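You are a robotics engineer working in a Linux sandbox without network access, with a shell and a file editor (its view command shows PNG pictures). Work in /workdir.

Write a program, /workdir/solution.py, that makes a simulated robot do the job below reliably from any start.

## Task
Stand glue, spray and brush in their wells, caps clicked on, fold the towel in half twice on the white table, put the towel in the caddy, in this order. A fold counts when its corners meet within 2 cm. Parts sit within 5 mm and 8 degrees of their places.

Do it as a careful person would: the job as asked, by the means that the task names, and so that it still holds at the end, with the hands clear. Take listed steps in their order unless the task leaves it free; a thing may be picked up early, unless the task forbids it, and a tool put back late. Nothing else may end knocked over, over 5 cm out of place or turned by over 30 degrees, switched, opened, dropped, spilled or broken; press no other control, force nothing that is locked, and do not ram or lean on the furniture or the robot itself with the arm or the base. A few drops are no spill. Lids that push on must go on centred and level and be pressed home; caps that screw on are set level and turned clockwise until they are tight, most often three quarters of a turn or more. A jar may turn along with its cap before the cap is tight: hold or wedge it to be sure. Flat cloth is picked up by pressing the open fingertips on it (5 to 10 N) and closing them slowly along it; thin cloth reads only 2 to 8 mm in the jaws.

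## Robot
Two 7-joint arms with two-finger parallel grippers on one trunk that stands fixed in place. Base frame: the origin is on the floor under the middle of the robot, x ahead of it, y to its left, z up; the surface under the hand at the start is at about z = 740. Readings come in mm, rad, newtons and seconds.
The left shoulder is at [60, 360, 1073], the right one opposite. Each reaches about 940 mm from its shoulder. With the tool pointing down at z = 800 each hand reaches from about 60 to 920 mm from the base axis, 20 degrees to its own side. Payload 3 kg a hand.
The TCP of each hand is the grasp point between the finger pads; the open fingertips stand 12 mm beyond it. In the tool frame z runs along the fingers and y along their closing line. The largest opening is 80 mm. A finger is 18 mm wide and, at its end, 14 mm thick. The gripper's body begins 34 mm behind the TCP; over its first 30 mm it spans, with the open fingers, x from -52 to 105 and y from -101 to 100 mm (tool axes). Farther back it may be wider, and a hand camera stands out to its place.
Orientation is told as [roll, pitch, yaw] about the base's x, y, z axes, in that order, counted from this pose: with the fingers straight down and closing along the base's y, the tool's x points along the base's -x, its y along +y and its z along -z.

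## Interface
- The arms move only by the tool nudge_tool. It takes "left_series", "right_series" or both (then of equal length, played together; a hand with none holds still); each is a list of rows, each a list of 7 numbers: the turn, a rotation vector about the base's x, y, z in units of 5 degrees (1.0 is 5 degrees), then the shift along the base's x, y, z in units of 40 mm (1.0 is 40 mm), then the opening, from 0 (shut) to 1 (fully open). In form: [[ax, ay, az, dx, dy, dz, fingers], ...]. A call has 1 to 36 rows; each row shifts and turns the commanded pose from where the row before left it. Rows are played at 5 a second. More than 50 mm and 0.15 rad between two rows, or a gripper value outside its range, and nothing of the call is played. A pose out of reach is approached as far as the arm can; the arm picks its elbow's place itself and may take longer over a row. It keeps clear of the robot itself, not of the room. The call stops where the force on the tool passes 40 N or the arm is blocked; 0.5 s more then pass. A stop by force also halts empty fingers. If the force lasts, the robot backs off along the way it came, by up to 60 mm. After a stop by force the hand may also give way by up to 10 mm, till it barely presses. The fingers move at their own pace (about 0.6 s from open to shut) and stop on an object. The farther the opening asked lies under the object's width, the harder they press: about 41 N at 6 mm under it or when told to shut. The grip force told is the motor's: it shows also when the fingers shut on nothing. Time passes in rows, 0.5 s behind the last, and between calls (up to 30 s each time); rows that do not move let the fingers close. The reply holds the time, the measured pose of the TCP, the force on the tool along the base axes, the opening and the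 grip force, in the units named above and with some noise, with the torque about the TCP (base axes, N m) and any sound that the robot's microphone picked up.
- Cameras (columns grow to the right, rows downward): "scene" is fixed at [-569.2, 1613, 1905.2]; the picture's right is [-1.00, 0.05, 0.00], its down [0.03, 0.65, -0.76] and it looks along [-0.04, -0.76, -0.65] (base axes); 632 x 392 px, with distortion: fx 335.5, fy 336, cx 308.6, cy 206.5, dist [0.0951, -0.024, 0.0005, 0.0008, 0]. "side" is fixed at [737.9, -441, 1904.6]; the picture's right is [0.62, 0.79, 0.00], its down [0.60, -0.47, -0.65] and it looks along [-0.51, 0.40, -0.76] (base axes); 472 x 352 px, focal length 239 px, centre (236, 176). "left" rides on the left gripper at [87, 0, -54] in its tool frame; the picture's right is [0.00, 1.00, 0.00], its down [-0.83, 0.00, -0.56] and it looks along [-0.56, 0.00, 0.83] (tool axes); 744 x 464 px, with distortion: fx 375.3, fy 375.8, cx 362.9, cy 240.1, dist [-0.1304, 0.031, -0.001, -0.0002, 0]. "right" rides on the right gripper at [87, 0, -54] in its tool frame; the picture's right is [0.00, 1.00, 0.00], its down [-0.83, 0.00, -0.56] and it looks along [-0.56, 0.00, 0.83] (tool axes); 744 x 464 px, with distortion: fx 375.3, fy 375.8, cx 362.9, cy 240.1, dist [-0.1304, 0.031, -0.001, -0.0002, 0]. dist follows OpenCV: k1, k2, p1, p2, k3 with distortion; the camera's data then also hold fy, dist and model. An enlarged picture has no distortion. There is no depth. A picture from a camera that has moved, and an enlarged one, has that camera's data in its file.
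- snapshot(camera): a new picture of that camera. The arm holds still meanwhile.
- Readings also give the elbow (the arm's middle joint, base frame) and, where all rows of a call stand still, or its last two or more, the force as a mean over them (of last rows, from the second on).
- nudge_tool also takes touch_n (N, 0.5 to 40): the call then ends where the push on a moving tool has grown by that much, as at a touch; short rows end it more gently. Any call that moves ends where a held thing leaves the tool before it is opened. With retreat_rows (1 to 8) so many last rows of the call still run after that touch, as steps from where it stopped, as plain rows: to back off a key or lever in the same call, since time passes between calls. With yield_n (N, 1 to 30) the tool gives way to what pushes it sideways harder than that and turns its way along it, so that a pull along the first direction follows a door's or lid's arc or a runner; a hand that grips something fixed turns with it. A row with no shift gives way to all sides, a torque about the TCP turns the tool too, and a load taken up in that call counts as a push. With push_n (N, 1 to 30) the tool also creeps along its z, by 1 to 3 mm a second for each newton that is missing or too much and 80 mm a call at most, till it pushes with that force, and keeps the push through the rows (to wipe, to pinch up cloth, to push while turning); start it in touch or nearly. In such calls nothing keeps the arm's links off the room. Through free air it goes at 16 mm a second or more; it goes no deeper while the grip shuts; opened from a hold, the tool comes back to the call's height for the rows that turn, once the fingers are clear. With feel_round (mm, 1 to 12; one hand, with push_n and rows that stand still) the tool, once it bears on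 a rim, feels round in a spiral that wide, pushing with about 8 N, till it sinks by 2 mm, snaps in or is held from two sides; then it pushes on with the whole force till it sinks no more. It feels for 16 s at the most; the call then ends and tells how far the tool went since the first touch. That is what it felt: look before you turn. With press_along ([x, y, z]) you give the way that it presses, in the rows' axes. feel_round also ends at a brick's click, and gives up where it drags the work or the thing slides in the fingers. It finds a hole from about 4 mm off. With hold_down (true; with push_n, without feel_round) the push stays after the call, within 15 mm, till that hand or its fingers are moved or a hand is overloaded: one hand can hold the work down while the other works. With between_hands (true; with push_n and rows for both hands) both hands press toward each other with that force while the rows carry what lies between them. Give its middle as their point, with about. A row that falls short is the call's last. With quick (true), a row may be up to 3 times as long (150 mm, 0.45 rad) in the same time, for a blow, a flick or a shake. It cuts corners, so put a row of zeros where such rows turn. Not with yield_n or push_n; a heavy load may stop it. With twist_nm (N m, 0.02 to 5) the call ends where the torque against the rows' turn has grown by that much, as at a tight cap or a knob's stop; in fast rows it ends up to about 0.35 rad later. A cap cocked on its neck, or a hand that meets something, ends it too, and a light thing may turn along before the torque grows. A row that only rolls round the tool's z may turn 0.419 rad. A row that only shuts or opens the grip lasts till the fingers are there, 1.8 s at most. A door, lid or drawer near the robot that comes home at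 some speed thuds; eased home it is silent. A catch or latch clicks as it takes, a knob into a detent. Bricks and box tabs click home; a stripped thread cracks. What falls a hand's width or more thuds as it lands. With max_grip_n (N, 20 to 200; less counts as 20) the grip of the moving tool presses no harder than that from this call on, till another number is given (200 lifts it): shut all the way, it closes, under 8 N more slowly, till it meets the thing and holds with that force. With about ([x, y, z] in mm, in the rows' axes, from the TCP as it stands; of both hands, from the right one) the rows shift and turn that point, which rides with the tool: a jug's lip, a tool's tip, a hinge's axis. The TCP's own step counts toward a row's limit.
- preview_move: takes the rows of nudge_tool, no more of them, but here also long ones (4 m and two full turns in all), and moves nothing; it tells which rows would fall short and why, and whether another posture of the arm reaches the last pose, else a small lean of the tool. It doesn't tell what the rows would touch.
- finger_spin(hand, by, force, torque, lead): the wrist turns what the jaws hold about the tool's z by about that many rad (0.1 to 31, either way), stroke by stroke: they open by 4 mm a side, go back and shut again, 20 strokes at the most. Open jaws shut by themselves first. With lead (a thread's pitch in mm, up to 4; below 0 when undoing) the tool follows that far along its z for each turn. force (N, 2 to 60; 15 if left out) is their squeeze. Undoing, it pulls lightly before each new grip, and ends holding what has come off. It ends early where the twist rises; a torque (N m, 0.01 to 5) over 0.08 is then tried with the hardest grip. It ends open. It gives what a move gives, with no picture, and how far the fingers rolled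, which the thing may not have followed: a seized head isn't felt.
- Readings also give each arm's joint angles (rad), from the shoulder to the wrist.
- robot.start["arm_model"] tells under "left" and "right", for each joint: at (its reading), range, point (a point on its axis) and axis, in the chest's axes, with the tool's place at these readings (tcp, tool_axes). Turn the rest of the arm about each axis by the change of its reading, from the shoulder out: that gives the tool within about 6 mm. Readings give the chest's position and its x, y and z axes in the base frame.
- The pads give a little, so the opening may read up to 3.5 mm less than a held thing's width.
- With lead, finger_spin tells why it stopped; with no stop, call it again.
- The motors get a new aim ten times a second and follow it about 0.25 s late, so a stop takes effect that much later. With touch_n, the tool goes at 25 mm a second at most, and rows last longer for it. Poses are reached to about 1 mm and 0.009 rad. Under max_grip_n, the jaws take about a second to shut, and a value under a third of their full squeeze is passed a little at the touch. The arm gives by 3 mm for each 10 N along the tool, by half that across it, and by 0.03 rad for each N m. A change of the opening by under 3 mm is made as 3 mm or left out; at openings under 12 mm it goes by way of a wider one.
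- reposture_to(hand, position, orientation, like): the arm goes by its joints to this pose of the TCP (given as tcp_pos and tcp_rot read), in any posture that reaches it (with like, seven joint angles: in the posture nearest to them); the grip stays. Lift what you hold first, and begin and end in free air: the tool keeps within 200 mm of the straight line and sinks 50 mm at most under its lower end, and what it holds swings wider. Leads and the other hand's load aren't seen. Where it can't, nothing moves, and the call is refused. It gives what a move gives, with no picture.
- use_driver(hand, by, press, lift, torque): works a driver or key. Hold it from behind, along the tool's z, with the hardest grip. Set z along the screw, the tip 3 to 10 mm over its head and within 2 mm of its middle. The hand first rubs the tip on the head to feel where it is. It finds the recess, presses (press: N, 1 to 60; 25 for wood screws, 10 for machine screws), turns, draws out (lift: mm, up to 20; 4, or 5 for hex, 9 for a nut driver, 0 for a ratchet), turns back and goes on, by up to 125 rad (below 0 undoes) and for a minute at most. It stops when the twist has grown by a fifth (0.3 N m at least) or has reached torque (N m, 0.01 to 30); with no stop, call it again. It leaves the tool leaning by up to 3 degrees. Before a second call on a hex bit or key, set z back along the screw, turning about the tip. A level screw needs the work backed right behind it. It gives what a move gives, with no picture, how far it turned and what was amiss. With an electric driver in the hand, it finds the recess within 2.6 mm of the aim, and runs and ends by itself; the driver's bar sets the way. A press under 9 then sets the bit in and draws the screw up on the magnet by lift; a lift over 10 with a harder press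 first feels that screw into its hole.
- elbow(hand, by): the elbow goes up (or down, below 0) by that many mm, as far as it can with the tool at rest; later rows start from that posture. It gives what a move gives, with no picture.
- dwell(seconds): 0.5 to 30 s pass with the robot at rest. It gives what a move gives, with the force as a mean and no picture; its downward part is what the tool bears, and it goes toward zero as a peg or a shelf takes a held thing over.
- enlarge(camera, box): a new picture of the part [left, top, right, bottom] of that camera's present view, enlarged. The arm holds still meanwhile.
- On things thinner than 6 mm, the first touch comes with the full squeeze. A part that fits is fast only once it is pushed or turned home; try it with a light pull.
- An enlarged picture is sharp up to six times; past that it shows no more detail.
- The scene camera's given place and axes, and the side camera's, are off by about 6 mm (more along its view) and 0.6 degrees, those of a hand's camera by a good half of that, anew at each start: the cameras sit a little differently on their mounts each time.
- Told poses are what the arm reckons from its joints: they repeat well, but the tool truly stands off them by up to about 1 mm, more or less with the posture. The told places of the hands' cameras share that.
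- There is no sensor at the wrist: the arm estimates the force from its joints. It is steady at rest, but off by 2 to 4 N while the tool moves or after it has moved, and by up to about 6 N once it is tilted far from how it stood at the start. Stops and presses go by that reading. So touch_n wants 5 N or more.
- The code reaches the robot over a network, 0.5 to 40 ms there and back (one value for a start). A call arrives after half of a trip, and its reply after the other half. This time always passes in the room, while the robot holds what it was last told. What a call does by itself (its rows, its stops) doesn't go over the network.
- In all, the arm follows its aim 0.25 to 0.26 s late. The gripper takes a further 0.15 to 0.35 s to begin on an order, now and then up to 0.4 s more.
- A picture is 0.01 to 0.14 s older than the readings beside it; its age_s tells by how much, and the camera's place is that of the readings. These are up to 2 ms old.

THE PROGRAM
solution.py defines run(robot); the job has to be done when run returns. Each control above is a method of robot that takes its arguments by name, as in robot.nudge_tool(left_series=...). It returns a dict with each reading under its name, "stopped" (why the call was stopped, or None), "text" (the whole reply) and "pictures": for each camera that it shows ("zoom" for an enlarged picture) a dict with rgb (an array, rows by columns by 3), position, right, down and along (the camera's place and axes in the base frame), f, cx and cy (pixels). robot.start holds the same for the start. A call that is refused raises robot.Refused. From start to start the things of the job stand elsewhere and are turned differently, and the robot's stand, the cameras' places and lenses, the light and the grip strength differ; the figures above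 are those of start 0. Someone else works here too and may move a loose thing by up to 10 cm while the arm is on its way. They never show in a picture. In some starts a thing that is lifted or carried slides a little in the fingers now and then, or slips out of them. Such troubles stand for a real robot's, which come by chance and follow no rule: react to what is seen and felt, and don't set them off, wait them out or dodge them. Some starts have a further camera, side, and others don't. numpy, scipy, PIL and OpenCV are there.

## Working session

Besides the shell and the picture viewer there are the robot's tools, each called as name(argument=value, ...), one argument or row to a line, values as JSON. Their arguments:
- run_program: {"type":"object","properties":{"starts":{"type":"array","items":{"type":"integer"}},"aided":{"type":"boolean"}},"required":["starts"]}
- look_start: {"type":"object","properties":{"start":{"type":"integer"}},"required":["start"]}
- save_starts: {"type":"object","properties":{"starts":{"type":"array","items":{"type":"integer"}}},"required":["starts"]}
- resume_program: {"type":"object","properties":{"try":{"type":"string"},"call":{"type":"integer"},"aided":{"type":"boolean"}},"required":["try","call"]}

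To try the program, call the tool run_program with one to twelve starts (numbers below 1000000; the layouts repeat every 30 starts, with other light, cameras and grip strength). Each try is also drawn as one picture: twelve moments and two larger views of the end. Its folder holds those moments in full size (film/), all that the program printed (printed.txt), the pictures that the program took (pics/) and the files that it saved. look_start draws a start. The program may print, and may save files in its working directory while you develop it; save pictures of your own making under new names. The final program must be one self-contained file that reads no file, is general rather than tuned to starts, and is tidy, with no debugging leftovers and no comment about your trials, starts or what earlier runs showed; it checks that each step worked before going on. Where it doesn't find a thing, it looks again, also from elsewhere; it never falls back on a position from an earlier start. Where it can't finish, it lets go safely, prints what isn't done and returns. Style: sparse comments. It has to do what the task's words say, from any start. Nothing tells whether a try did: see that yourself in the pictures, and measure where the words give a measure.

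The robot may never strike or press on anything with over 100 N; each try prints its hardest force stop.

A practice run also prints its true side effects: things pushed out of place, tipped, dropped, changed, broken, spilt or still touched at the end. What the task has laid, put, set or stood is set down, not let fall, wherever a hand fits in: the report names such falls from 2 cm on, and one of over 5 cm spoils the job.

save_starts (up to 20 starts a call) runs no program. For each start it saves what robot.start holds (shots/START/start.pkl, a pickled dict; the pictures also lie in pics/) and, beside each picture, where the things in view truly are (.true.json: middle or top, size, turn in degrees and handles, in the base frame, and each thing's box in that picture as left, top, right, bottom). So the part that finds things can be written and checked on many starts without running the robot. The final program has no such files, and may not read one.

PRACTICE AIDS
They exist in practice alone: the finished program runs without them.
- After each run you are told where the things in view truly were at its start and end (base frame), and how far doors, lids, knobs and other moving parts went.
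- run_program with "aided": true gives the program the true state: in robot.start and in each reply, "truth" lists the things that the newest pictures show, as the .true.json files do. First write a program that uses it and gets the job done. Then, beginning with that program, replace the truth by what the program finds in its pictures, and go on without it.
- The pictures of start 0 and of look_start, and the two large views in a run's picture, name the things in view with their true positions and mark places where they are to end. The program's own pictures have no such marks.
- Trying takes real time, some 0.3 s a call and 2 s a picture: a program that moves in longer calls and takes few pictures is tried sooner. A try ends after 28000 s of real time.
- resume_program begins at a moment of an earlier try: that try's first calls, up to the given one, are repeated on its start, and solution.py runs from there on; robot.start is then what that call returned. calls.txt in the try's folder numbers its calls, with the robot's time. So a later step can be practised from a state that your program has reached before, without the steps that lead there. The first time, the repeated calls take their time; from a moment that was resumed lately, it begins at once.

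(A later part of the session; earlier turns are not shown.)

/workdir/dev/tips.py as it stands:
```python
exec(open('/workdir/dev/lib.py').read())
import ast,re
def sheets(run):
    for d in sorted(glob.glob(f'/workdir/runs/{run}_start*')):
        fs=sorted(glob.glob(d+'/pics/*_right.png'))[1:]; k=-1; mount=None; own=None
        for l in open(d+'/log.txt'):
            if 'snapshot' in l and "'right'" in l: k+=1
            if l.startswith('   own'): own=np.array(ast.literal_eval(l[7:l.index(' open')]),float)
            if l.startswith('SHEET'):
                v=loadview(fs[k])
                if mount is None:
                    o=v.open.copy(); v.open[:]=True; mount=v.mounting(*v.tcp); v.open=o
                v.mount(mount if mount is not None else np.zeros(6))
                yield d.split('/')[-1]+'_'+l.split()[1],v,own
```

```bash
cd /workdir; cat src/f_towel.py src/g_fold.py
```

```text
# ---------------------------------------------------------------- the towel's outline

WIDTH = 315.0
PRESS = 751.0


class Tip:
    """A point of the outline that juts out, with the two straight stretches that leave it."""

    def __init__(self, border, k):
        self.p, self.arms, self.runs, middles, wobble = border[k], [], [], [], []
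        for way in (1, -1):
            side = border[(k + way * np.arange(6, 345)) % len(border)]
            middle = side[:30].mean(0)
            arm = np.linalg.svd(side[:30] - middle)[2][0]
            arm *= np.sign(arm @ (middle - self.p))
            wobble.append(np.std((side[:30] - middle) @ np.cross(arm, UP)))
            bends = [abs((side[:n] - side[0]) @ np.cross(unit(side[n] - side[0]), UP)).max() > 2.5 + n / 60
                     for n in range(20, len(side), 4)]
            self.runs.append(side[16 + 4 * (bends + [True]).index(True)] - self.p)
            self.arms.append(arm)
            middles.append(middle)
        self.angle = (heading(self.arms[1]) - heading(self.arms[0])) % 360
        along = np.linalg.lstsq(np.c_[self.arms[0], -self.arms[1]], middles[1] - middles[0], rcond=None)[0]
        self.blunt = np.linalg.norm(border - middles[0] - along[0] * self.arms[0], axis=1).min()
        self.wobble = max(wobble)
        self.chance = (0.1 + 0.85 * math.exp(-((self.angle - 90) / 15) ** 2) * math.exp(-(self.wobble / 2.5) ** 2))

    def normal(self, k):
        return np.cross(self.arms[k], UP) * (1 - 2 * k)

    def holds(self):
        """Places to nip it, each with the way out over the edge and its worth."""
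        out = -unit(self.arms[0] + self.arms[1])
        along = 18 / math.tan(math.radians(min(self.angle, 100) / 2))
        beside = [(self.p + along * self.arms[k], self.normal(k), 1.0) for k in (0, 1)]
        return beside + [(self.p - 4 * out, out, 0.85)]


class Sheet:
    """The towel's outline on the table, counter-clockwise in steps of a millimetre."""

    def __init__(self, chart, blob, whole):
        self.whole, self.area = whole, blob.sum() * chart.cell ** 2 / WIDTH ** 2
        self.middle = at(chart.place(np.argwhere(blob).mean(0)[::-1])[0], 0)
        line = ndimage.gaussian_filter1d(np.pad(chart.place(outline(blob)), ((0, 0), (0, 1))), 1.5, axis=0, mode="wrap")
        way = np.r_[0, np.cumsum(np.linalg.norm(np.diff(line, axis=0), axis=1))]
        self.border = np.column_stack([np.interp(np.arange(way[-1]), way, column) for column in line.T])
        ahead, behind = (np.roll(self.border, k, 0) - self.border for k in (-22, 22))
        bend = np.degrees(np.arctan2(behind[:, 1], behind[:, 0]) - np.arctan2(ahead[:, 1], ahead[:, 0])) % 360
        sharpest = (bend == ndimage.minimum_filter1d(bend, 41, mode="wrap")) & (bend < 145)
        self.tips = [Tip(self.border, k) for k in np.flatnonzero(sharpest)]
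        self.box = np.pad(cv2.boxPoints(cv2.minAreaRect(self.border[:, :2].astype(np.float32))), ((0, 0), (0, 1))).astype(float)
        self.sides = sorted(norm(self.box[k] - self.box[1]) for k in (0, 2))
        self.corners = np.array([self.border[np.argmax(self.border @ (b - self.box.mean(0)))] for b in self.box])

    def squared(self, corner):
        """Where the straight parts of the two sides that lead to a corner would meet."""
        k = np.linalg.norm(self.border - corner, axis=1).argmin()
        lines = [cv2.fitLine(self.border[(k + way * np.arange(22, 110)) % len(self.border), :2].astype(np.float32),
                             cv2.DIST_L1, 0, 0.01, 0.01)[:, 0] for way in (1, -1)]
        along = np.linalg.lstsq(np.c_[lines[0][:2], -lines[1][:2]], lines[1][2:] - lines[0][2:], rcond=None)[0]
        return at(lines[0][2:] + along[0] * lines[0][:2], 0)

    def ends(self, way):
        """The far and the near corners along a way, each by the hand on whose side it lies."""
        corners = sorted(map(self.squared, self.corners), key=lambda p: -p @ way)
        return [dict(zip(HANDS, sorted(pair, key=lambda p: p @ np.cross(way, UP)))) for pair in (corners[:2], corners[2:])]

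    def lengthwise(self):
        way = unit(max((self.box[k] - self.box[1] for k in (0, 2)), key=norm))
        return way * np.sign(way @ vec(1, -0.5, 0))

    def open(self):
        return self.area > 0.93 and self.sides[0] > WIDTH - 9 and np.linalg.norm(self.box - self.corners, axis=1).max() < 22


def find_sheet(view, far):
    chart = Chart(view.eye[:2] - 400, (min(view.eye[0] + 400, far), view.eye[1] + 400), 1.0)
    level = chart.points(TABLE + 2)
    orange = view.sample(255 * (view.tones["orange"] & view.open).astype(np.uint8), level) > 127
    found = blobs(cv2.morphologyEx(orange.astype(np.uint8), cv2.MORPH_CLOSE, np.ones((3, 3))), 6000)
    if not found:
        return None
    unseen = ndimage.binary_dilation(view.sample(view.open.astype(np.uint8), level) == 0, iterations=4)
    return Sheet(chart, ndimage.binary_fill_holes(found[0]), not (unseen & found[0]).any())


def find_corner(view, guess, out, side, z):
    """The lower layer's corner near a guess, seen past the hand; the cloth lies toward `out` and inward of it."""
    across = np.cross(UP, out) * side
    u, v = np.meshgrid(np.arange(-40, 55, 0.5), np.arange(-85, 40, 0.5), indexing="ij")
    points = at(guess, z) + u[..., None] * out + v[..., None] * across
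    cloth = view.sample(255 * view.tones["orange"].astype(np.uint8), points) > 127
    cloth = cv2.morphologyEx(cloth.astype(np.uint8), cv2.MORPH_OPEN, np.ones((5, 5))) > 0
    front = np.where(cloth.any(0), u[cloth.argmax(0), 0], np.inf)
    beside = np.where(cloth.any(1), v[0, ::-1][cloth[:, ::-1].argmax(1)], np.inf)
    a = np.median(front[(v[0] > -70) & (v[0] < -25)])
    if not abs(a) < 32:
        return None
    b = np.median(beside[(u[:, 0] > a + 8) & (u[:, 0] < a + 30)])
    if not abs(b) < 32:
        return None
    return guess + np.median(front[(v[0] > b - 45) & (v[0] < b - 8)]) * out + b * across


# ---------------------------------------------------------------- handling the towel

def nip_axes(out, side, tilt=0.0, dip=3.0):
    """Fingers closing across an edge that faces `out`, the outer one lower, the camera to the left (1) or right (-1)."""
    return turn(np.cross(UP, out), dip) @ tool(heading(out) - 90 * side, tilt)


def gap(poses, opening=44):
    """The least distance between the two hands."""
    left, right = (p + hand_points(opening) @ axes.T for p, axes in poses.values())
    return cKDTree(left).query(right, distance_upper_bound=60)[0].min()


def abreast(middle, across, span, tilts, turns=(0, 0)):
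    """Both hands with their cameras outward; `across` is the heading from the right one to the left one."""
    return {h: (middle + SIDE[h] * toward(across) * span / 2, tool(across - 180 * (h == "left") + turns[k], tilts[k]))
            for k, h in enumerate(HANDS)}


class Folder:
    def __init__(self, bench):
        self.bench, self.rig = bench, bench.rig
        self.place, self.missed = vec(bench.near + 220, -230, 0), []
        self.start = max(bench.near + 20, 372)
        self.side = next((y for y in range(70, -150, -5) if self.side_fits(y)), -150)
        self.laid = False

    # ------------------------------------------------------------ room and reach

    def fits(self, h, p, axes, opening=44):
        if not (within_reach(h, p, axes) and within_reach(h, at(p, 860), axes)):
            return False
        skin = hand_points(opening)
        points = p + skin @ axes.T
        fingers = skin[:, 2] > -12
        return (self.bench.caddy.level(points[fingers], 8).max() == TABLE and points[fingers, 0].min() > self.bench.near + 2
                and self.bench.headroom(points[~fingers], self.bench.things(), 10) > 5)

    def side_fits(self, y):
        """Whether the towel's left side, and the left hand on it, stay clear of the caddy."""
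        side = np.linspace((self.start - 20, y, PRESS), (self.start + WIDTH + 40, y, PRESS), 14)
        return self.bench.caddy.level(side, 22).max() == TABLE and all(
            self.bench.room((p + (0, 10, 12), tool(-90)), 44, self.bench.things(), 15) > 5 for p in side)

    def leaning(self, middle, across, span):
        """The least outward lean that keeps the wrists apart and the hands within reach."""
        least = np.clip((250 - span) / 8, 0, 17)
        options = [(-min(least + extra, 20), -least) for extra in (0, 6, 12, 18)]
        return next((tilts for tilts in options if within_reach("left", *abreast(middle, across, span, tilts)["left"])), options[-1])

    def grips(self, h, holds, yaw, least):
        """Poses for nipping at one of the holds, each with its worth, the best first."""
        found = []
        for (p, out, worth), side in itertools.product(holds, (-1, 1)):
            change = abs(wrap(heading(out) - 90 * side - yaw))
            if change < 100:
                for tilt in (-least, -least - 9, -20):
                    pose = (at(p - 12 * out, PRESS - 0.1 * tilt), nip_axes(out, side, max(tilt, -20), 1))
                    if self.fits(h, *pose):
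                        found.append((worth * (1 - (change / 200) ** 2), pose))
                        break
        return sorted(found, key=lambda grip: -grip[0])

    # ------------------------------------------------------------ looking and gripping

    def stand_by(self, h):
        p = vec(430, 280, 1000) if h == "left" else vec(450, -480, 980)
        if norm(self.rig.aim[h][0] - p) > 5:
            self.rig.travel(h, p, tool(-90 * SIDE[h]), FULL, height=930)

    def look(self, height=500):
        self.stand_by("left")
        around = itertools.cycle([(0, 0, 0), (0, -200, 0), (0, 200, 0)])
        for attempt in range(5):
            p = np.clip(self.place, (400, -450, 0), (620, 50, 0))
            view = self.bench.overlook("right", p, min(height + 60 * attempt, 600), 90 - 45 * (attempt % 3))
            sheet = find_sheet(view, self.bench.far)
            self.place = sheet.middle if sheet else vec(self.bench.near + 220, -230, 0) + next(around)
            if sheet and sheet.whole:
                draw_sheet(self.rig, view, sheet)
                return sheet
        raise Failed("the towel was not found")

    def approach(self, poses):
        rig = self.rig
        return [{h: pose} for h in reversed(list(poses))
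                for pose in rig.route(h, rig.aim[h], (at(poses[h][0], 830), poses[h][1]), 890)] + [poses]

    def press(self, poses, jaw, force=8):
        """Sets the open fingertips on the cloth with about 8 N."""
        rig = self.rig
        for h in reversed(list(poses)):
            rig.travel(h, at(poses[h][0], 830), poses[h][1], jaw, height=890)
        rig.play([{h: (p + 14 * UP,) for h, (p, _) in poses.items()}], speed=150)
        lag = {h: np.clip(rig.aim[h][0] - rig.pos(h), -2, 2) for h in poses}
        free = {h: rig.force(h)[2] for h in poses}
        rig.play([{h: (p + lag[h] + 3.5 * UP,) for h, (p, _) in poses.items()}], speed=30)
        push = {h: rig.force(h)[2] - free[h] for h in poses}
        rig.play([{h: (rig.aim[h][0] + (0.3 * (push[h] - force) if push[h] > 4.5 else -1.1 - 0.3 * force) * UP,) for h in poses}], speed=25)
        X['before'] = {h: round(rig.force(h)[2] - free[h], 1) for h in poses}

    def nip(self, poses, jaw=40, force=8):
        """Pinches the cloth up; returns whether every hand holds it."""
        rig = self.rig
        self.press(poses, jaw, force)
        rig.play([{h: (None, None, 0) for h in poses}], max_grip_n=40)
        rig.play([{h: (rig.aim[h][0] + 3 * UP, None, 0) for h in poses}, {**{h: () for h in poses}, "rows": 2}], max_grip_n=200)
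        niplog(rig, poses, X['before'])
        self.missed += [at(poses[h][0], 0) for h in poses if not self.holding([h])]
        return self.holding(poses)

    def holding(self, hands):
        return all(self.rig.width(h) > 0.8 for h in hands)

    def let_go(self, hands, jaw=30, away=(0, 0, 0)):
        rig = self.rig
        rig.play([{h: (None, None, jaw) for h in hands}])
        rig.play([{h: (rig.aim[h][0] + away,) for h in hands},
                  {h: (at(rig.aim[h][0] + away, max(rig.aim[h][0][2], 810)),) for h in hands}], speed=100)

    def part(self):
        self.rig.play([{h: (at(self.rig.aim[h][0] + (0, 30 * SIDE[h], 0), 900),) for h in HANDS}])

    # ------------------------------------------------------------ spreading

    def drape(self, poses, length, end):
        """Lowers the hanging cloth while drawing it away from the robot; poses(x, z) gives the hands."""
        top = TABLE + length + 25
        x = max(end - length - 110, 280)
        legs = [poses(x + 100, top + 5) | {"speed": 140}, poses(x + 100, top + 5) | {"rows": 4}, poses(x, top + 5) | {"speed": 250}]
        path = [(x + 40, top - 30), (x + 130, top - 50), (end - 55, X['z'] + 30), (end - 25, X['z'] + 10), (end, X['z'])]
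        return self.rig.play(legs + [poses(*point) for point in path], speed=220)

    def by_tip(self, sheet):
        """Hangs the towel from one tip, which leaves a true corner trailing."""
        for tip in sorted(sheet.tips, key=lambda tip: -tip.chance - norm(tip.p - sheet.middle) / 200):
            for _, (p, axes) in self.grips("right", tip.holds(), 50, 0)[:1]:
                mark('one', [p])
                if self.nip({"right": (p, axes)}):
                    end, y = min(self.start + 440, self.bench.far - 85), self.side - WIDTH / 2
                    self.rig.move("right", at(p, 900))
                    self.rig.play([{"right": pose} for pose in sweep("right", self.rig.aim["right"], (vec(420, y, 1080), tool(90)))])
                    self.drape(lambda x, z: {"right": (vec(x, y, z), tool(90))}, 380, end)
                    self.place, self.missed = vec(end - 210, y, 0), []
                return self.let_go(["right"])
        raise Failed("no part of the towel can be gripped")

    def pairs(self, sheet):
        """Pairs of holds with how much nearer to flat the towel is likely to get by them."""
        chance = {tip: tip.chance * (1 if not self.laid or tip.p[0] < sheet.middle[0] else 0.7) for tip in sheet.tips}
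        for a, b in itertools.combinations(sheet.tips, 2):
            span = norm(a.p - b.p)
            joined = any(norm(one.p + run - other.p) < 25 for one, other in ((a, b), (b, a)) for run in one.runs)
            both = chance[a] * chance[b]
            worth = (0.25 * max(chance[a], chance[b]) + 0.05) * min(span / WIDTH, 1)
            worth += both * (0.15 if span > WIDTH + 15 else 1.0 if joined and span > WIDTH - 25 else 0.5)
            yield worth, a.holds(), b.holds()
        for tip, k in itertools.product(sheet.tips, (0, 1)):
            length, along = norm(tip.runs[k]), unit(tip.runs[k])
            if 150 < length < WIDTH + 10:
                out = np.cross(along, UP) * (1 - 2 * k)
                yield 0.75 * chance[tip] * length / WIDTH, tip.holds(), [(tip.p + (length - 15) * along, out, 1.0)]

    def best_pair(self, sheet):
        rig, found = self.rig, []
        for worth, *holds in sorted(self.pairs(sheet), key=lambda pair: -pair[0]):
            holds.sort(key=lambda options: options[0][0] @ vec(0.3, -1, 0))
            line = holds[0][0][0] - holds[1][0][0]
            if norm(line) > 125 and 25 < heading(line) < 178:
                least = np.clip((250 - norm(line)) / 8, 0, 17)
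                grips = [self.grips(h, options, heading(line) - 180 * (h == "left"), least) for h, options in zip(HANDS, holds)]
                both = [(worth * a * b, {"left": left, "right": right}) for (a, left), (b, right) in itertools.product(*grips)]
                found += sorted((pair for pair in both if gap(pair[1]) > 18), key=lambda pair: -pair[0])[:3]
        for worth, poses in sorted(found, key=lambda pair: -pair[0])[:20]:
            if rig.can(self.approach(poses) + self.hoist(poses)):
                log('  pair', round(worth, 2))
                return poses
        return None

    def hoist(self, poses):
        """Legs that lift both hands from their holds to side by side over the free part of the table."""
        left, right = (p for p, _ in poses.values())
        across, span = heading(left - right), norm(left - right)
        own = [angles(h, *poses[h]) for h in HANDS]
        middle = vec(430, self.side - max(span, WIDTH) / 2, 1060)
        first = np.r_[(left + right)[:2] / 2, 830, across, span, own[0][1], own[1][1],
                      wrap(own[0][0] - across + 180), wrap(own[1][0] - across)]
        last = np.r_[middle, 90, span, self.leaning(middle, 90, span), 0, 0]
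        return [abreast(q[:3], q[3], q[4], q[5:7], q[7:]) for q in np.linspace(first, last, 4)]

    def by_pair(self, poses):
        """Lifts the towel by two holds, draws it taut between them and lays it down again."""
        rig = self.rig
        mark('two', [p for p, _ in poses.values()])
        if not self.nip(poses):
            return self.let_go(HANDS)
        rig.play(self.hoist(poses), spin=0.12)
        middle, span = (rig.aim["left"][0] + rig.aim["right"][0]) / 2, norm(rig.aim["left"][0] - rig.aim["right"][0])
        last = np.r_[middle, 90, span, self.leaning(middle, 90, span)]
        stop = rig.play([abreast(last[:3], 90, 1.45 * WIDTH, last[5:7])], touch_n=7)
        if min(rig.width(h) for h in HANDS) < 0.8:
            log('NOTE lost')
        taut = norm(rig.pos("left") - rig.pos("right"))
        log('TAUT', round(span), round(taut), stop, rig.force('left'), rig.force('right'), rig.width('left'), rig.width('right'))
        span = min(taut - 8, self.side - self.bench.right - 125)
        y = min(self.side - 15 - span / 2, max(self.side - WIDTH / 2 - 20, self.bench.right + 125 + span / 2))
        length = math.hypot(300, max(0, 290 - taut)) if taut < 340 else 260
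        end = self.start + min(length - 10, 320)
        tilts = self.leaning(vec(end, y, 762), 90, span)
        rig.play([abreast(last[:3], 90, span, last[5:7])], speed=60)
        self.drape(lambda x, z: abreast(vec(x, y, z), 90, span, tilts), length, end)
        self.place, self.missed, self.laid = vec(end - 135, y, 0), [], True
        X.get("release", lambda f: f.let_go(HANDS))(self)

    def spread(self):
        for _ in range(8):
            sheet = self.look()
            if sheet.open():
                return sheet
            poses = self.best_pair(sheet)
            self.by_pair(poses) if poses else self.by_tip(sheet)
        raise Failed("the towel could not be spread out")

    # ------------------------------------------------------------ folding

    def on_edge(self, corners, inset, tilts, layers):
        """Both hands across the edge between two corners, that far behind it as seen along the fold."""
        P = X['fold'][layers]
        across = unit(corners["left"] - corners["right"])
        out = np.cross(across, UP)
        return {h: (at(corners[h] - P['along'] * SIDE[h] * across - inset * out, PRESS + P['dz'] - 0.1 * tilt),
                    nip_axes(out, SIDE[h], tilt, P['dip'])) for h, tilt in zip(HANDS, tilts)}

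    def fold_tilts(self, far, near, layers):
        """The outward leans with which both hands have room at both ends of a fold."""
        for tilts in X['fold'][layers]['tilts']:
            ends = self.on_edge(far, 12, tilts, layers), self.on_edge(near, 0, tilts, layers)
            if all(self.fits(h, *poses[h]) for poses in ends for h in HANDS) and gap(ends[0]) > 15:
                yield tilts

    def arc(self, first, last):
        steps = [(0.04, 778), (0.15, 812), (0.32, 845), (0.5, 855), (0.7, 842), (0.82, 815)]
        return [{h: (at(first[h][0] + f * (last[h][0] - first[h][0]), z),) for h in HANDS} for f, z in steps]

    def fold(self, sheet, way, layers):
        """Lays the far end on the near end; returns whether that was done."""
        rig, P = self.rig, X['fold'][layers]
        far, near = sheet.ends(way)
        for tilts in self.fold_tilts(far, near, layers):
            first, last = self.on_edge(far, P['inset'], tilts, layers), self.on_edge(near, 0, tilts, layers)
            if rig.can(self.approach(first) + self.arc(first, last) + [last]):
                break
        else:
            log('NOTE no fold plan', far, near)
            return False
        mark('fold', [p for p, _ in first.values()]); c0 = tc(rig); log('TILTS', tilts)
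        if not self.nip(first, P['jaw']):
            self.let_go(HANDS)
            return False
        foldlog(rig, 'nipped', c0, layers)
        rig.play(self.arc(first, last), speed=P['speed'])
        foldlog(rig, 'hover', c0, layers)
        out = np.cross(unit(near["left"] - near["right"]), UP)
        seen = {h: find_corner(rig.look(h), near[h], out, SIDE[h], TABLE + 1.5 * layers) for h in HANDS}
        log('SEEN', {h: None if seen[h] is None else (seen[h].round(1), (seen[h] - near[h]).round()) for h in HANDS})
        moved = [seen[h] - near[h] for h in HANDS if seen[h] is not None] or [np.zeros(3)]
        near = {h: near[h] + moved[0] if seen[h] is None else seen[h] for h in HANDS}
        middle, across = (near["left"] + near["right"]) / 2, unit(near["left"] - near["right"])
        out, span = np.cross(across, UP), norm(at(first["left"][0] - first["right"][0], 0))

        def over(short, z, spread=0, jaw=None):
            return {h: (at(middle + P['shear'] * across + short * out + SIDE[h] * (span / 2 + spread) * across, z - 0.1 * tilt),
                        nip_axes(out, SIDE[h], tilt, 0), jaw) for h, tilt in zip(HANDS, tilts)}

        rig.play([over(P['short'] + 12, P['z'] + 20), over(P['short'], P['z'])], speed=P['slow'])
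        foldlog(rig, 'end', c0, layers)
        rig.play([over(P['short'], P['z'], 0, P['open'])])
        foldlog(rig, 'open', c0, layers)
        rig.play([over(P['short'] - P['fwd'], P['z'] + P['up'], P['spread'])], speed=60)
        foldlog(rig, 'swept', c0, layers)
        rig.play([over(P['short'] - P['fwd'], P['pat'], P['spread']) | {"speed": 30}, over(P['short'] - P['fwd'], 830, P['spread'])], speed=100)
        foldlog(rig, 'up', c0, layers)
        self.part()
        self.place = middle + 78 * out
        return True

    def strip_places(self, now):
        """Places and headings at which the strip can be folded again, the handiest first."""
        options = itertools.product(range(535, 580, 10), range(-380, 0, 15), range(-15, 46, 15))
        for x, y, angle in sorted(options, key=lambda q: abs(q[0] - 545) + abs(q[1] - min(now[1] - 20, -120)) / 2 + abs(q[2])):
            way, across = toward(angle), toward(angle + 90)
            circle = vec(x, y, 0) + 190 * np.array([toward(a) for a in range(0, 360, 10)])
            if (self.bench.caddy.level(circle[2:19]).max() == TABLE and circle[:, 1].min() > self.bench.right
                    and x - 175 > self.bench.near):
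                ends = [[{h: vec(x, y, 0) + s * (WIDTH / 2 + 8) * way + (SIDE[h] * 79 + d) * across for h in HANDS} for s in (1, -1)]
                        for d in (-10, 10)]
                if all(any(self.fold_tilts(*pair, 2)) for pair in ends):
                    yield vec(x, y, 0), angle

    def turn_strip(self, sheet):
        """Turns the once folded towel on the table by two fingertips, so that it points away from the robot."""
        rig, middle = self.rig, sheet.box.mean(0)
        goal, angle = next(self.strip_places(middle), (None, None))
        log('TURN', middle.round(), goal, angle)
        if goal is None:
            raise Failed("there is no room for the second fold")
        yaw = heading(sheet.lengthwise())
        c0 = tc(rig)
        self.press({"right": (at(middle, PRESS + 2), tool(yaw + 90))}, FULL)
        z = rig.aim["right"][0][2]
        rig.play([{"right": (at(goal, z),)}, {"right": (None, tool(angle + 90))}], speed=70, spin=0.08)
        rig.shift("right", 50 * UP, speed=80)
        gaplog(rig, 'turned')
        self.place = goal
```

```bash
cd /workdir; for f in dbg tw2 hf e31 e37; do echo "#### $f"; cat dev/$f.py; done; cat dev/lg.sh dev/mont.py
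```

```text
#### dbg

import time as _time, pickle as _pickle
def log(*a):
    with open('log.txt', 'a') as f: print(*a, file=f)
_call = Rig.call
_N = [0]
LAST = {}
def _dbg_call(self, name, **args):
    t = _time.time()
    L = _call(self, name, **args)
    if name != 'preview_move': _N[0] += 1
    if L.get('truth'):
        LAST.update({t_['name'] + ('T' if 'top' in t_ else ''): t_ for t_ in L['truth']})
    s = '#%d %s w%.1f' % (_N[0], name, _time.time() - t)
    if 'time' in L:
        s += ' t%.1f' % L['time']
        for h in HANDS:
            if h + '_series' in args or args.get('hand') == h or name == 'dwell':
                s += ' | %s %s r%s F%s w%.1f g%.0f' % (h[0].upper(), L[h + '_tcp_pos'], np.round(np.degrees(L[h + '_tcp_rot'])).astype(int).tolist(), L[h + '_wrist_force'], L[h + '_gripper_width'], L[h + '_grip_force'])
        known = ('stops so far', 'time', 'left_', 'right_', 'chest', 'left joints allow', 'right joints allow')
        extra = [l for l in L['text'].split('\n') if not l.startswith(known)]
        if extra: s += ' !! ' + ' / '.join(extra)
    elif name == 'preview_move':
        s += ' ' + L['text']
    else:
        s += ' ' + str(args)
    log(s)
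    return L
Rig.call = _dbg_call
def corners(rig, cam='scene', fresh=True):
    if fresh: rig.call('snapshot', camera=cam)
    t = LAST.get('towel')
    if t is None: return None
    log('   own', [[int(v) for v in c] for c in t['own_corners']], 'open', t.get('lies_open'), 'top', t.get('top_z'), {k: v for k, v in t.items() if k not in ('own_corners', 'lies_open', 'top_z', 'name', 'corners', 'centre')})
    return np.array(t['own_corners'])
TN = {'glue': 'glue stick', 'spray': 'bed spray', 'brush': 'nozzle brush'}
def tr(g, name, fresh=True):
    if 'truth' not in g.robot.start: return
    if fresh: g.call('snapshot', camera='side' if 'side' in g.robot.start['pictures'] else 'scene')
    t = LAST.get(TN.get(name, name)); c = LAST.get('caddyT')
    if t and c: log('   TRUE', name, t['centre'], 'tilt', t.get('tilt'), 'yaw', t.get('yaw'), '| caddy', c['top'], c['yaw'])
def show(v, things, caddy, tag):
    k = 2; im = cv2.resize(v.rgb, None, fx=k, fy=k, interpolation=cv2.INTER_CUBIC)
    for t in things:
        if t is None: continue
        pts, _ = t.contour(v)
        for p in v.project(t.place(pts)): cv2.circle(im, (int((p[0] + .5) * k), int((p[1] + .5) * k)), 1, (255, 255, 0), -1)
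    if caddy:
        for p in v.project(caddy.points): cv2.circle(im, (int((p[0] + .5) * k), int((p[1] + .5) * k)), 1, (0, 255, 0), -1)
    cv2.imwrite('dbg_%03d_%s.jpg' % (_N[0], tag), im[..., ::-1])
#### tw2
SH = {'k': 0}
def draw_sheet(rig, view, sheet):
    ch = Chart(sheet.middle[:2] - 250, sheet.middle[:2] + 250, 1.0)
    im = view.sample(view.rgb, ch.points(742)).copy()
    def ix(p): i = ch.index(p); return int(i[1]), int(i[0])
    for t in sheet.tips:
        p = t.p; cv2.circle(im, ix(p), 3, (0, 255, 0), 2); cv2.putText(im, '%d' % (100 * t.chance), (ix(p)[0] - 35, ix(p)[1] + 15), 0, 0.6, (0, 120, 0), 2)
        for r in t.runs:
            if norm(r) > 120: cv2.line(im, ix(p), ix(p + r), (0, 255, 255), 1)
    c = corners(rig, fresh=False)
    for k, q in enumerate(c if c is not None else ()):
        cv2.circle(im, ix(q), 4, (0, 0, 255), 2); cv2.putText(im, '%d:%d' % (k, q[2] - 740), (ix(q)[0] + 5, ix(q)[1]), 0, 0.6, (0, 0, 255), 2)
    cv2.putText(im, '%.2f %dx%d' % (sheet.area, *sheet.sides), (270, 490), 0, 0.8, (255, 255, 0), 2)
    SH.update(im=im, ix=ix, k=SH['k'] + 1); mark('', [])
    log('SHEET', SH['k'], 'area %.2f' % (sheet.area), np.round(sheet.sides), sheet.middle[:2].round(), np.linalg.norm(sheet.box - sheet.corners, axis=1).round())
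def mark(note, pts):
    for p in pts: cv2.circle(SH['im'], SH['ix'](p), 8, (255, 0, 255), 2)
    cv2.putText(SH['im'], note, (10, 490), 0, 0.8, (255, 255, 0), 2)
    cv2.imwrite('top_%02d.jpg' % SH['k'], SH['im'][..., ::-1])
    if note: log('ACT', note)
def true_bench(g):
    b = Bench(g)
    for t in g.robot.start['truth']: LAST[t['name'] + ('T' if 'top' in t else '')] = t
    if 'caddyT' not in LAST or 'white tableT' not in LAST: g.call('snapshot', camera='scene')
    c = LAST['caddyT']; b.caddy = Caddy((*c['top'][:2], c['yaw']))
    for n in ('glue', 'spray'):
        t = LAST.get(TN[n])
        if t: b.loose[n] = Thing(n, at(t['centre'], 744))
    b.done = {'glue', 'spray', 'brush', 'glue cap', 'spray cap'}; b.loose = {k + '_': v for k, v in b.loose.items()}
    return b
X = {}
def niplog(rig, poses, before): log('NIP', {h[0]: float(v) for h, v in before.items()}, [(rig.width(h), rig.read[h + '_grip_force']) for h in poses])
def resumed(robot):
    g = Rig(robot); g.read = g.call('dwell', seconds=0.5); g.call('snapshot', camera='scene'); robot.start['truth'] = []
    for h in HANDS: g.sync(h); g.jaw[h] = g.width(h) if g.width(h) > 12 else 0
    b = true_bench(g); t = LAST['white tableT']['top']; b.near, b.far, b.right = t[0] - 398, t[0] + 180, t[1] - 338
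    return g, b
def tc(g):
    g.call('snapshot', camera='scene'); return np.array(LAST['towel']['own_corners'])
X = {'z': 760}
I = lambda v: np.round(v).astype(int).tolist()
def foldlog(rig, note, c0, layers):
    if c0 is None: return
    if note in X.get('pics', ()):
        for h in HANDS:
            v = rig.look(h); cv2.imwrite('pic_%03d_%s.png' % (_N[0], note), v.rgb[60:, 100:640, ::-1])
    c = tc(rig); o = np.argsort(-c0[:, 0]); far = sorted(o[:2], key=lambda k: -c0[k, 1]); near = sorted(o[2:], key=lambda k: -c0[k, 1])
    if layers == 1:
        X['top'], X['bot'] = far, near
        log('FOLD1', note, 'far-tcp', [I(c[k] - rig.pos(h)) for k, h in zip(far, HANDS)], 'near', [I(c[k]) for k in near], 'gap', [I(c[a] - c[b]) for a, b in zip(far, near)], 'w', [rig.width(h) for h in HANDS])
    else:
        far = sorted(o[:2], key=lambda k: -c0[k, 2]); near = sorted(o[2:], key=lambda k: c0[k, 2])
        log('FOLD2', note, 'inner,outer-tcp', [I(c[k] - rig.pos('right')) for k in far], 'bottom', I(c[near[0]]), 'rel', [I(c[k] - c[near[0]]) for k in (near[1], *far)], 'w', [rig.width(h) for h in HANDS], spread(c) if note == 'up' else '')
def spread(c):
    d = c[:, None] - c; return 'spread %.0f / %.0f' % (np.linalg.norm(d[..., :2], axis=2).max(), np.linalg.norm(d, axis=2).max())
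def gaplog(rig, note):
    c = tc(rig)
    if c is not None and 'top' in X: log('GAP', note, [I(c[a] - c[b]) for a, b in zip(X['top'], X['bot'])])
def tc(g):
    if 'truth' not in g.robot.start: return None
    g.call('snapshot', camera='scene'); return np.array(LAST['towel']['own_corners'])
X['fold'] = {1: dict(along=18, inset=12, dz=0, dip=1, jaw=40, tilts=[(0, 0), (-10, 0), (-20, 0)], shear=0, short=27, z=766, speed=150, slow=80, open=16, fwd=26, up=0, spread=8, pat=754),
             2: dict(along=18, inset=10, dz=1, dip=4, jaw=42, tilts=[(-15, -15), (-10, -20), (-20, -10), (-5, -20)], shear=0, short=30, z=772, speed=150, slow=80, open=20, fwd=30, up=0, spread=8, pat=760)}

def drape_release(f):
    g = f.rig; g.play([{h: (None, None, 30) for h in HANDS}])
    g.play([{h: (g.aim[h][0] + (20, 0, 0),) for h in HANDS}, {h: (at(g.aim[h][0] + (25, 0, 0), 830),) for h in HANDS}], speed=90)
X['z'] = 768; X['release'] = drape_release
def begin(robot):
    g = Rig(robot); b = true_bench(g)
    g.travel('left', vec(430, 280, 1000), tool(-90), FULL, height=930); g.look('left')
    b.measure_table(); return g, b, Folder(b), np.random.default_rng(int(abs(robot.start['left_tcp_pos'][0]) * 10))
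#### hf
def cl(g, note):
    c = tc(g)
    if c is None: return
    log('C', note, [I(q) for q in c], spread(c), 'L', I(g.pos('left')), 'R', I(g.pos('right')), [g.width(h) for h in HANDS]); return c
def pics(g, note, hands=HANDS):
    for h in hands:
        v = g.look(h); cv2.imwrite('pic_%03d_%s_%s.png' % (_N[0], note, h), v.rgb[..., ::-1])
def zoomat(g, p, note, cam='scene', r=45):
    v = View(g.call('snapshot', camera=cam)['pictures'][cam]); u = v.project(p)
    z = g.call('enlarge', camera=cam, box=[int(u[0] - r), int(u[1] - .62 * r), int(u[0] + r), int(u[1] + .62 * r)])['pictures']['zoom']['rgb']; cv2.imwrite('pic_%03d_%s_zoom.png' % (_N[0], note), z[..., ::-1])
def variant(options):
    k = int(open('/workdir/dev/counter').read()); open('/workdir/dev/counter', 'w').write(str(k + 1)); log('VAR', k, options[k % len(options)]); return options[k % len(options)]
def rel(g, note):
    c = tc(g); m = np.median(c, axis=0); log('REL', note, spread(c), [I(q - at(m, 740)) for q in c], [g.width(h) for h in HANDS])
#### e31
def cl(g, note):
    c = tc(g); log('C', note, [I(q) for q in c], 'L', I(g.pos('left')), 'R', I(g.pos('right')), [g.width(h) for h in HANDS]); return c
def pics(g, note):
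    for h in HANDS:
        v = g.look(h); cv2.imwrite('pic_%03d_%s_%s.png' % (_N[0], note, h), v.rgb[..., ::-1])
def run(robot):
    g, b = resumed(robot); f = Folder(b); f.place = tc(g).mean(0)
    s = f.look(); far, near = s.ends(vec(1, 0, 0))
    mids = {h: (far[h] + near[h]) / 2 for h in HANDS}
    across = unit(mids['left'] - mids['right']); mid = (mids['left'] + mids['right']) / 2; span = norm(mids['left'] - mids['right']) - 2 * 16
    cl(g, 'flat'); log('MID', mid, span)
    P = lambda x, z, dy=0, a=90: abreast(vec(x, mid[1] + dy, z), a, span, (0, 0))
    f.nip(P(mid[0], PRESS, 0, heading(across)), 44)
    cl(g, 'nipped'); pics(g, 'nipped')
    g.play([P(mid[0], 830)], speed=100); cl(g, 'half')
    g.play([P(mid[0], 930)], speed=100); g.wait(1); cl(g, 'hang'); pics(g, 'hang')
    for cam in ('scene',):
        v = View(g.call('snapshot', camera=cam)['pictures'][cam]); u = v.project(at(mid, 850))
        z = g.call('enlarge', camera=cam, box=[int(u[0] - 50), int(u[1] - 40), int(u[0] + 50), int(u[1] + 40)])['pictures']['zoom']['rgb']; cv2.imwrite('pic_zoom.png', z[..., ::-1])
    x = 400
    g.play([P(x, 930)], speed=100); g.wait(1)
    g.play([P(x + 40, 895), P(x + 100, 860), P(x + 180, 800), P(x + 210, 770), P(x + 230, 760)], speed=150)
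    cl(g, 'laid')
    g.play([{h: (None, None, 30) for h in HANDS}]); cl(g, 'open')
    g.play([P(x + 240, 830)], speed=80); cl(g, 'up')
    f.place = vec(x + 150, mid[1], 0); f.look(400)
#### e37
V = [dict(jaw=80), dict(jaw=60)]
def run(robot):
    v = variant(V)
    g, b = resumed(robot); f = Folder(b); y = -123; span = 135; t = (-8, -20); mid = vec(567, -123.4, 0)
    f.nip(abreast(at(mid, PRESS + 3), 180, span, (-17, -17)), v['jaw'], 8); cl(g, 'nipped')
    g.play([abreast(at(mid, 935), 180, span, (-17, -17))], speed=100); rel(g, 'hang'); pics(g, 'hang', ['left'])
    g.play([abreast(vec(500, y, 930), a, span, (-17, -17)) for a in np.linspace(180, 90, 7)[1:]], speed=100, spin=0.1)
    def P(x, z, roll=0): return {h: (q, turn((0, 1, 0), roll) @ ax) for h, (q, ax) in abreast(vec(x, y, z), 90, span, t).items()}
    dz = (44 - v['jaw']) / 2
    for sg, x0, roll in ((-1, 720, 45), (1, 330, 45), (-1, 720, 30), (-1, 720, 0), (1, 400, 0)):
        legs = [P(x0, 935), P(x0, 930, sg * roll)]
        path = [(0, 905 + dz, roll), (60, 880 + dz, roll), (110, 850 + dz, roll), (150, 812, min(roll, 45)), (190, 778, min(roll, 25)), (210, 764, min(roll, 10))]
        g.play(legs, spin=0.1); g.wait(0.5); rel(g, 'rolled')
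        g.play([P(x0 + sg * a, z, sg * r) for a, z, r in path], speed=120); rel(g, 'laid %d %d' % (sg, roll))
        if roll == 45: pics(g, 'laid', ['left'])
        g.play([P(g.aim['left'][0][0] - sg * 110, 935)])
#!/bin/bash
# lg.sh start [run]: compact log
cd /workdir; d=$(ls -d runs/${2}*_start$1 | tail -1); grep -v "snapshot\|every row is in reach" $d/log.txt | sed 's/nudge_tool //; s/ w[0-9.]* t/ t/; s/; the commanded pose.*//; s/the force on the tool changed by as much as was asked/TOUCH/; s/stopped in row//' | cut -c1-${W:-220}
import sys, glob
from PIL import Image, ImageDraw
def mont(files, out, cols=2, w=None, crop=None):
    ims=[Image.open(f).convert('RGB') for f in files]
    if crop: ims=[i.crop(crop) for i in ims]
    w=w or max(i.width for i in ims)
    ims=[i.resize((w,round(i.height*w/i.width)),Image.LANCZOS) for i in ims]
    h=max(i.height for i in ims); rows=(len(ims)+cols-1)//cols
    W=Image.new('RGB',(w*cols,h*rows))
    for k,(i,f) in enumerate(zip(ims,files)):
        ImageDraw.Draw(i).text((3,2),f.split('/')[-1][:-4],fill=(255,255,0))
        W.paste(i,(w*(k%cols),h*(k//cols)))
    W.save(out)
if __name__=='__main__':
    mont(sys.argv[4:], '/workdir/view/'+sys.argv[1]+'.png', int(sys.argv[2]), int(sys.argv[3]) or None)
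```

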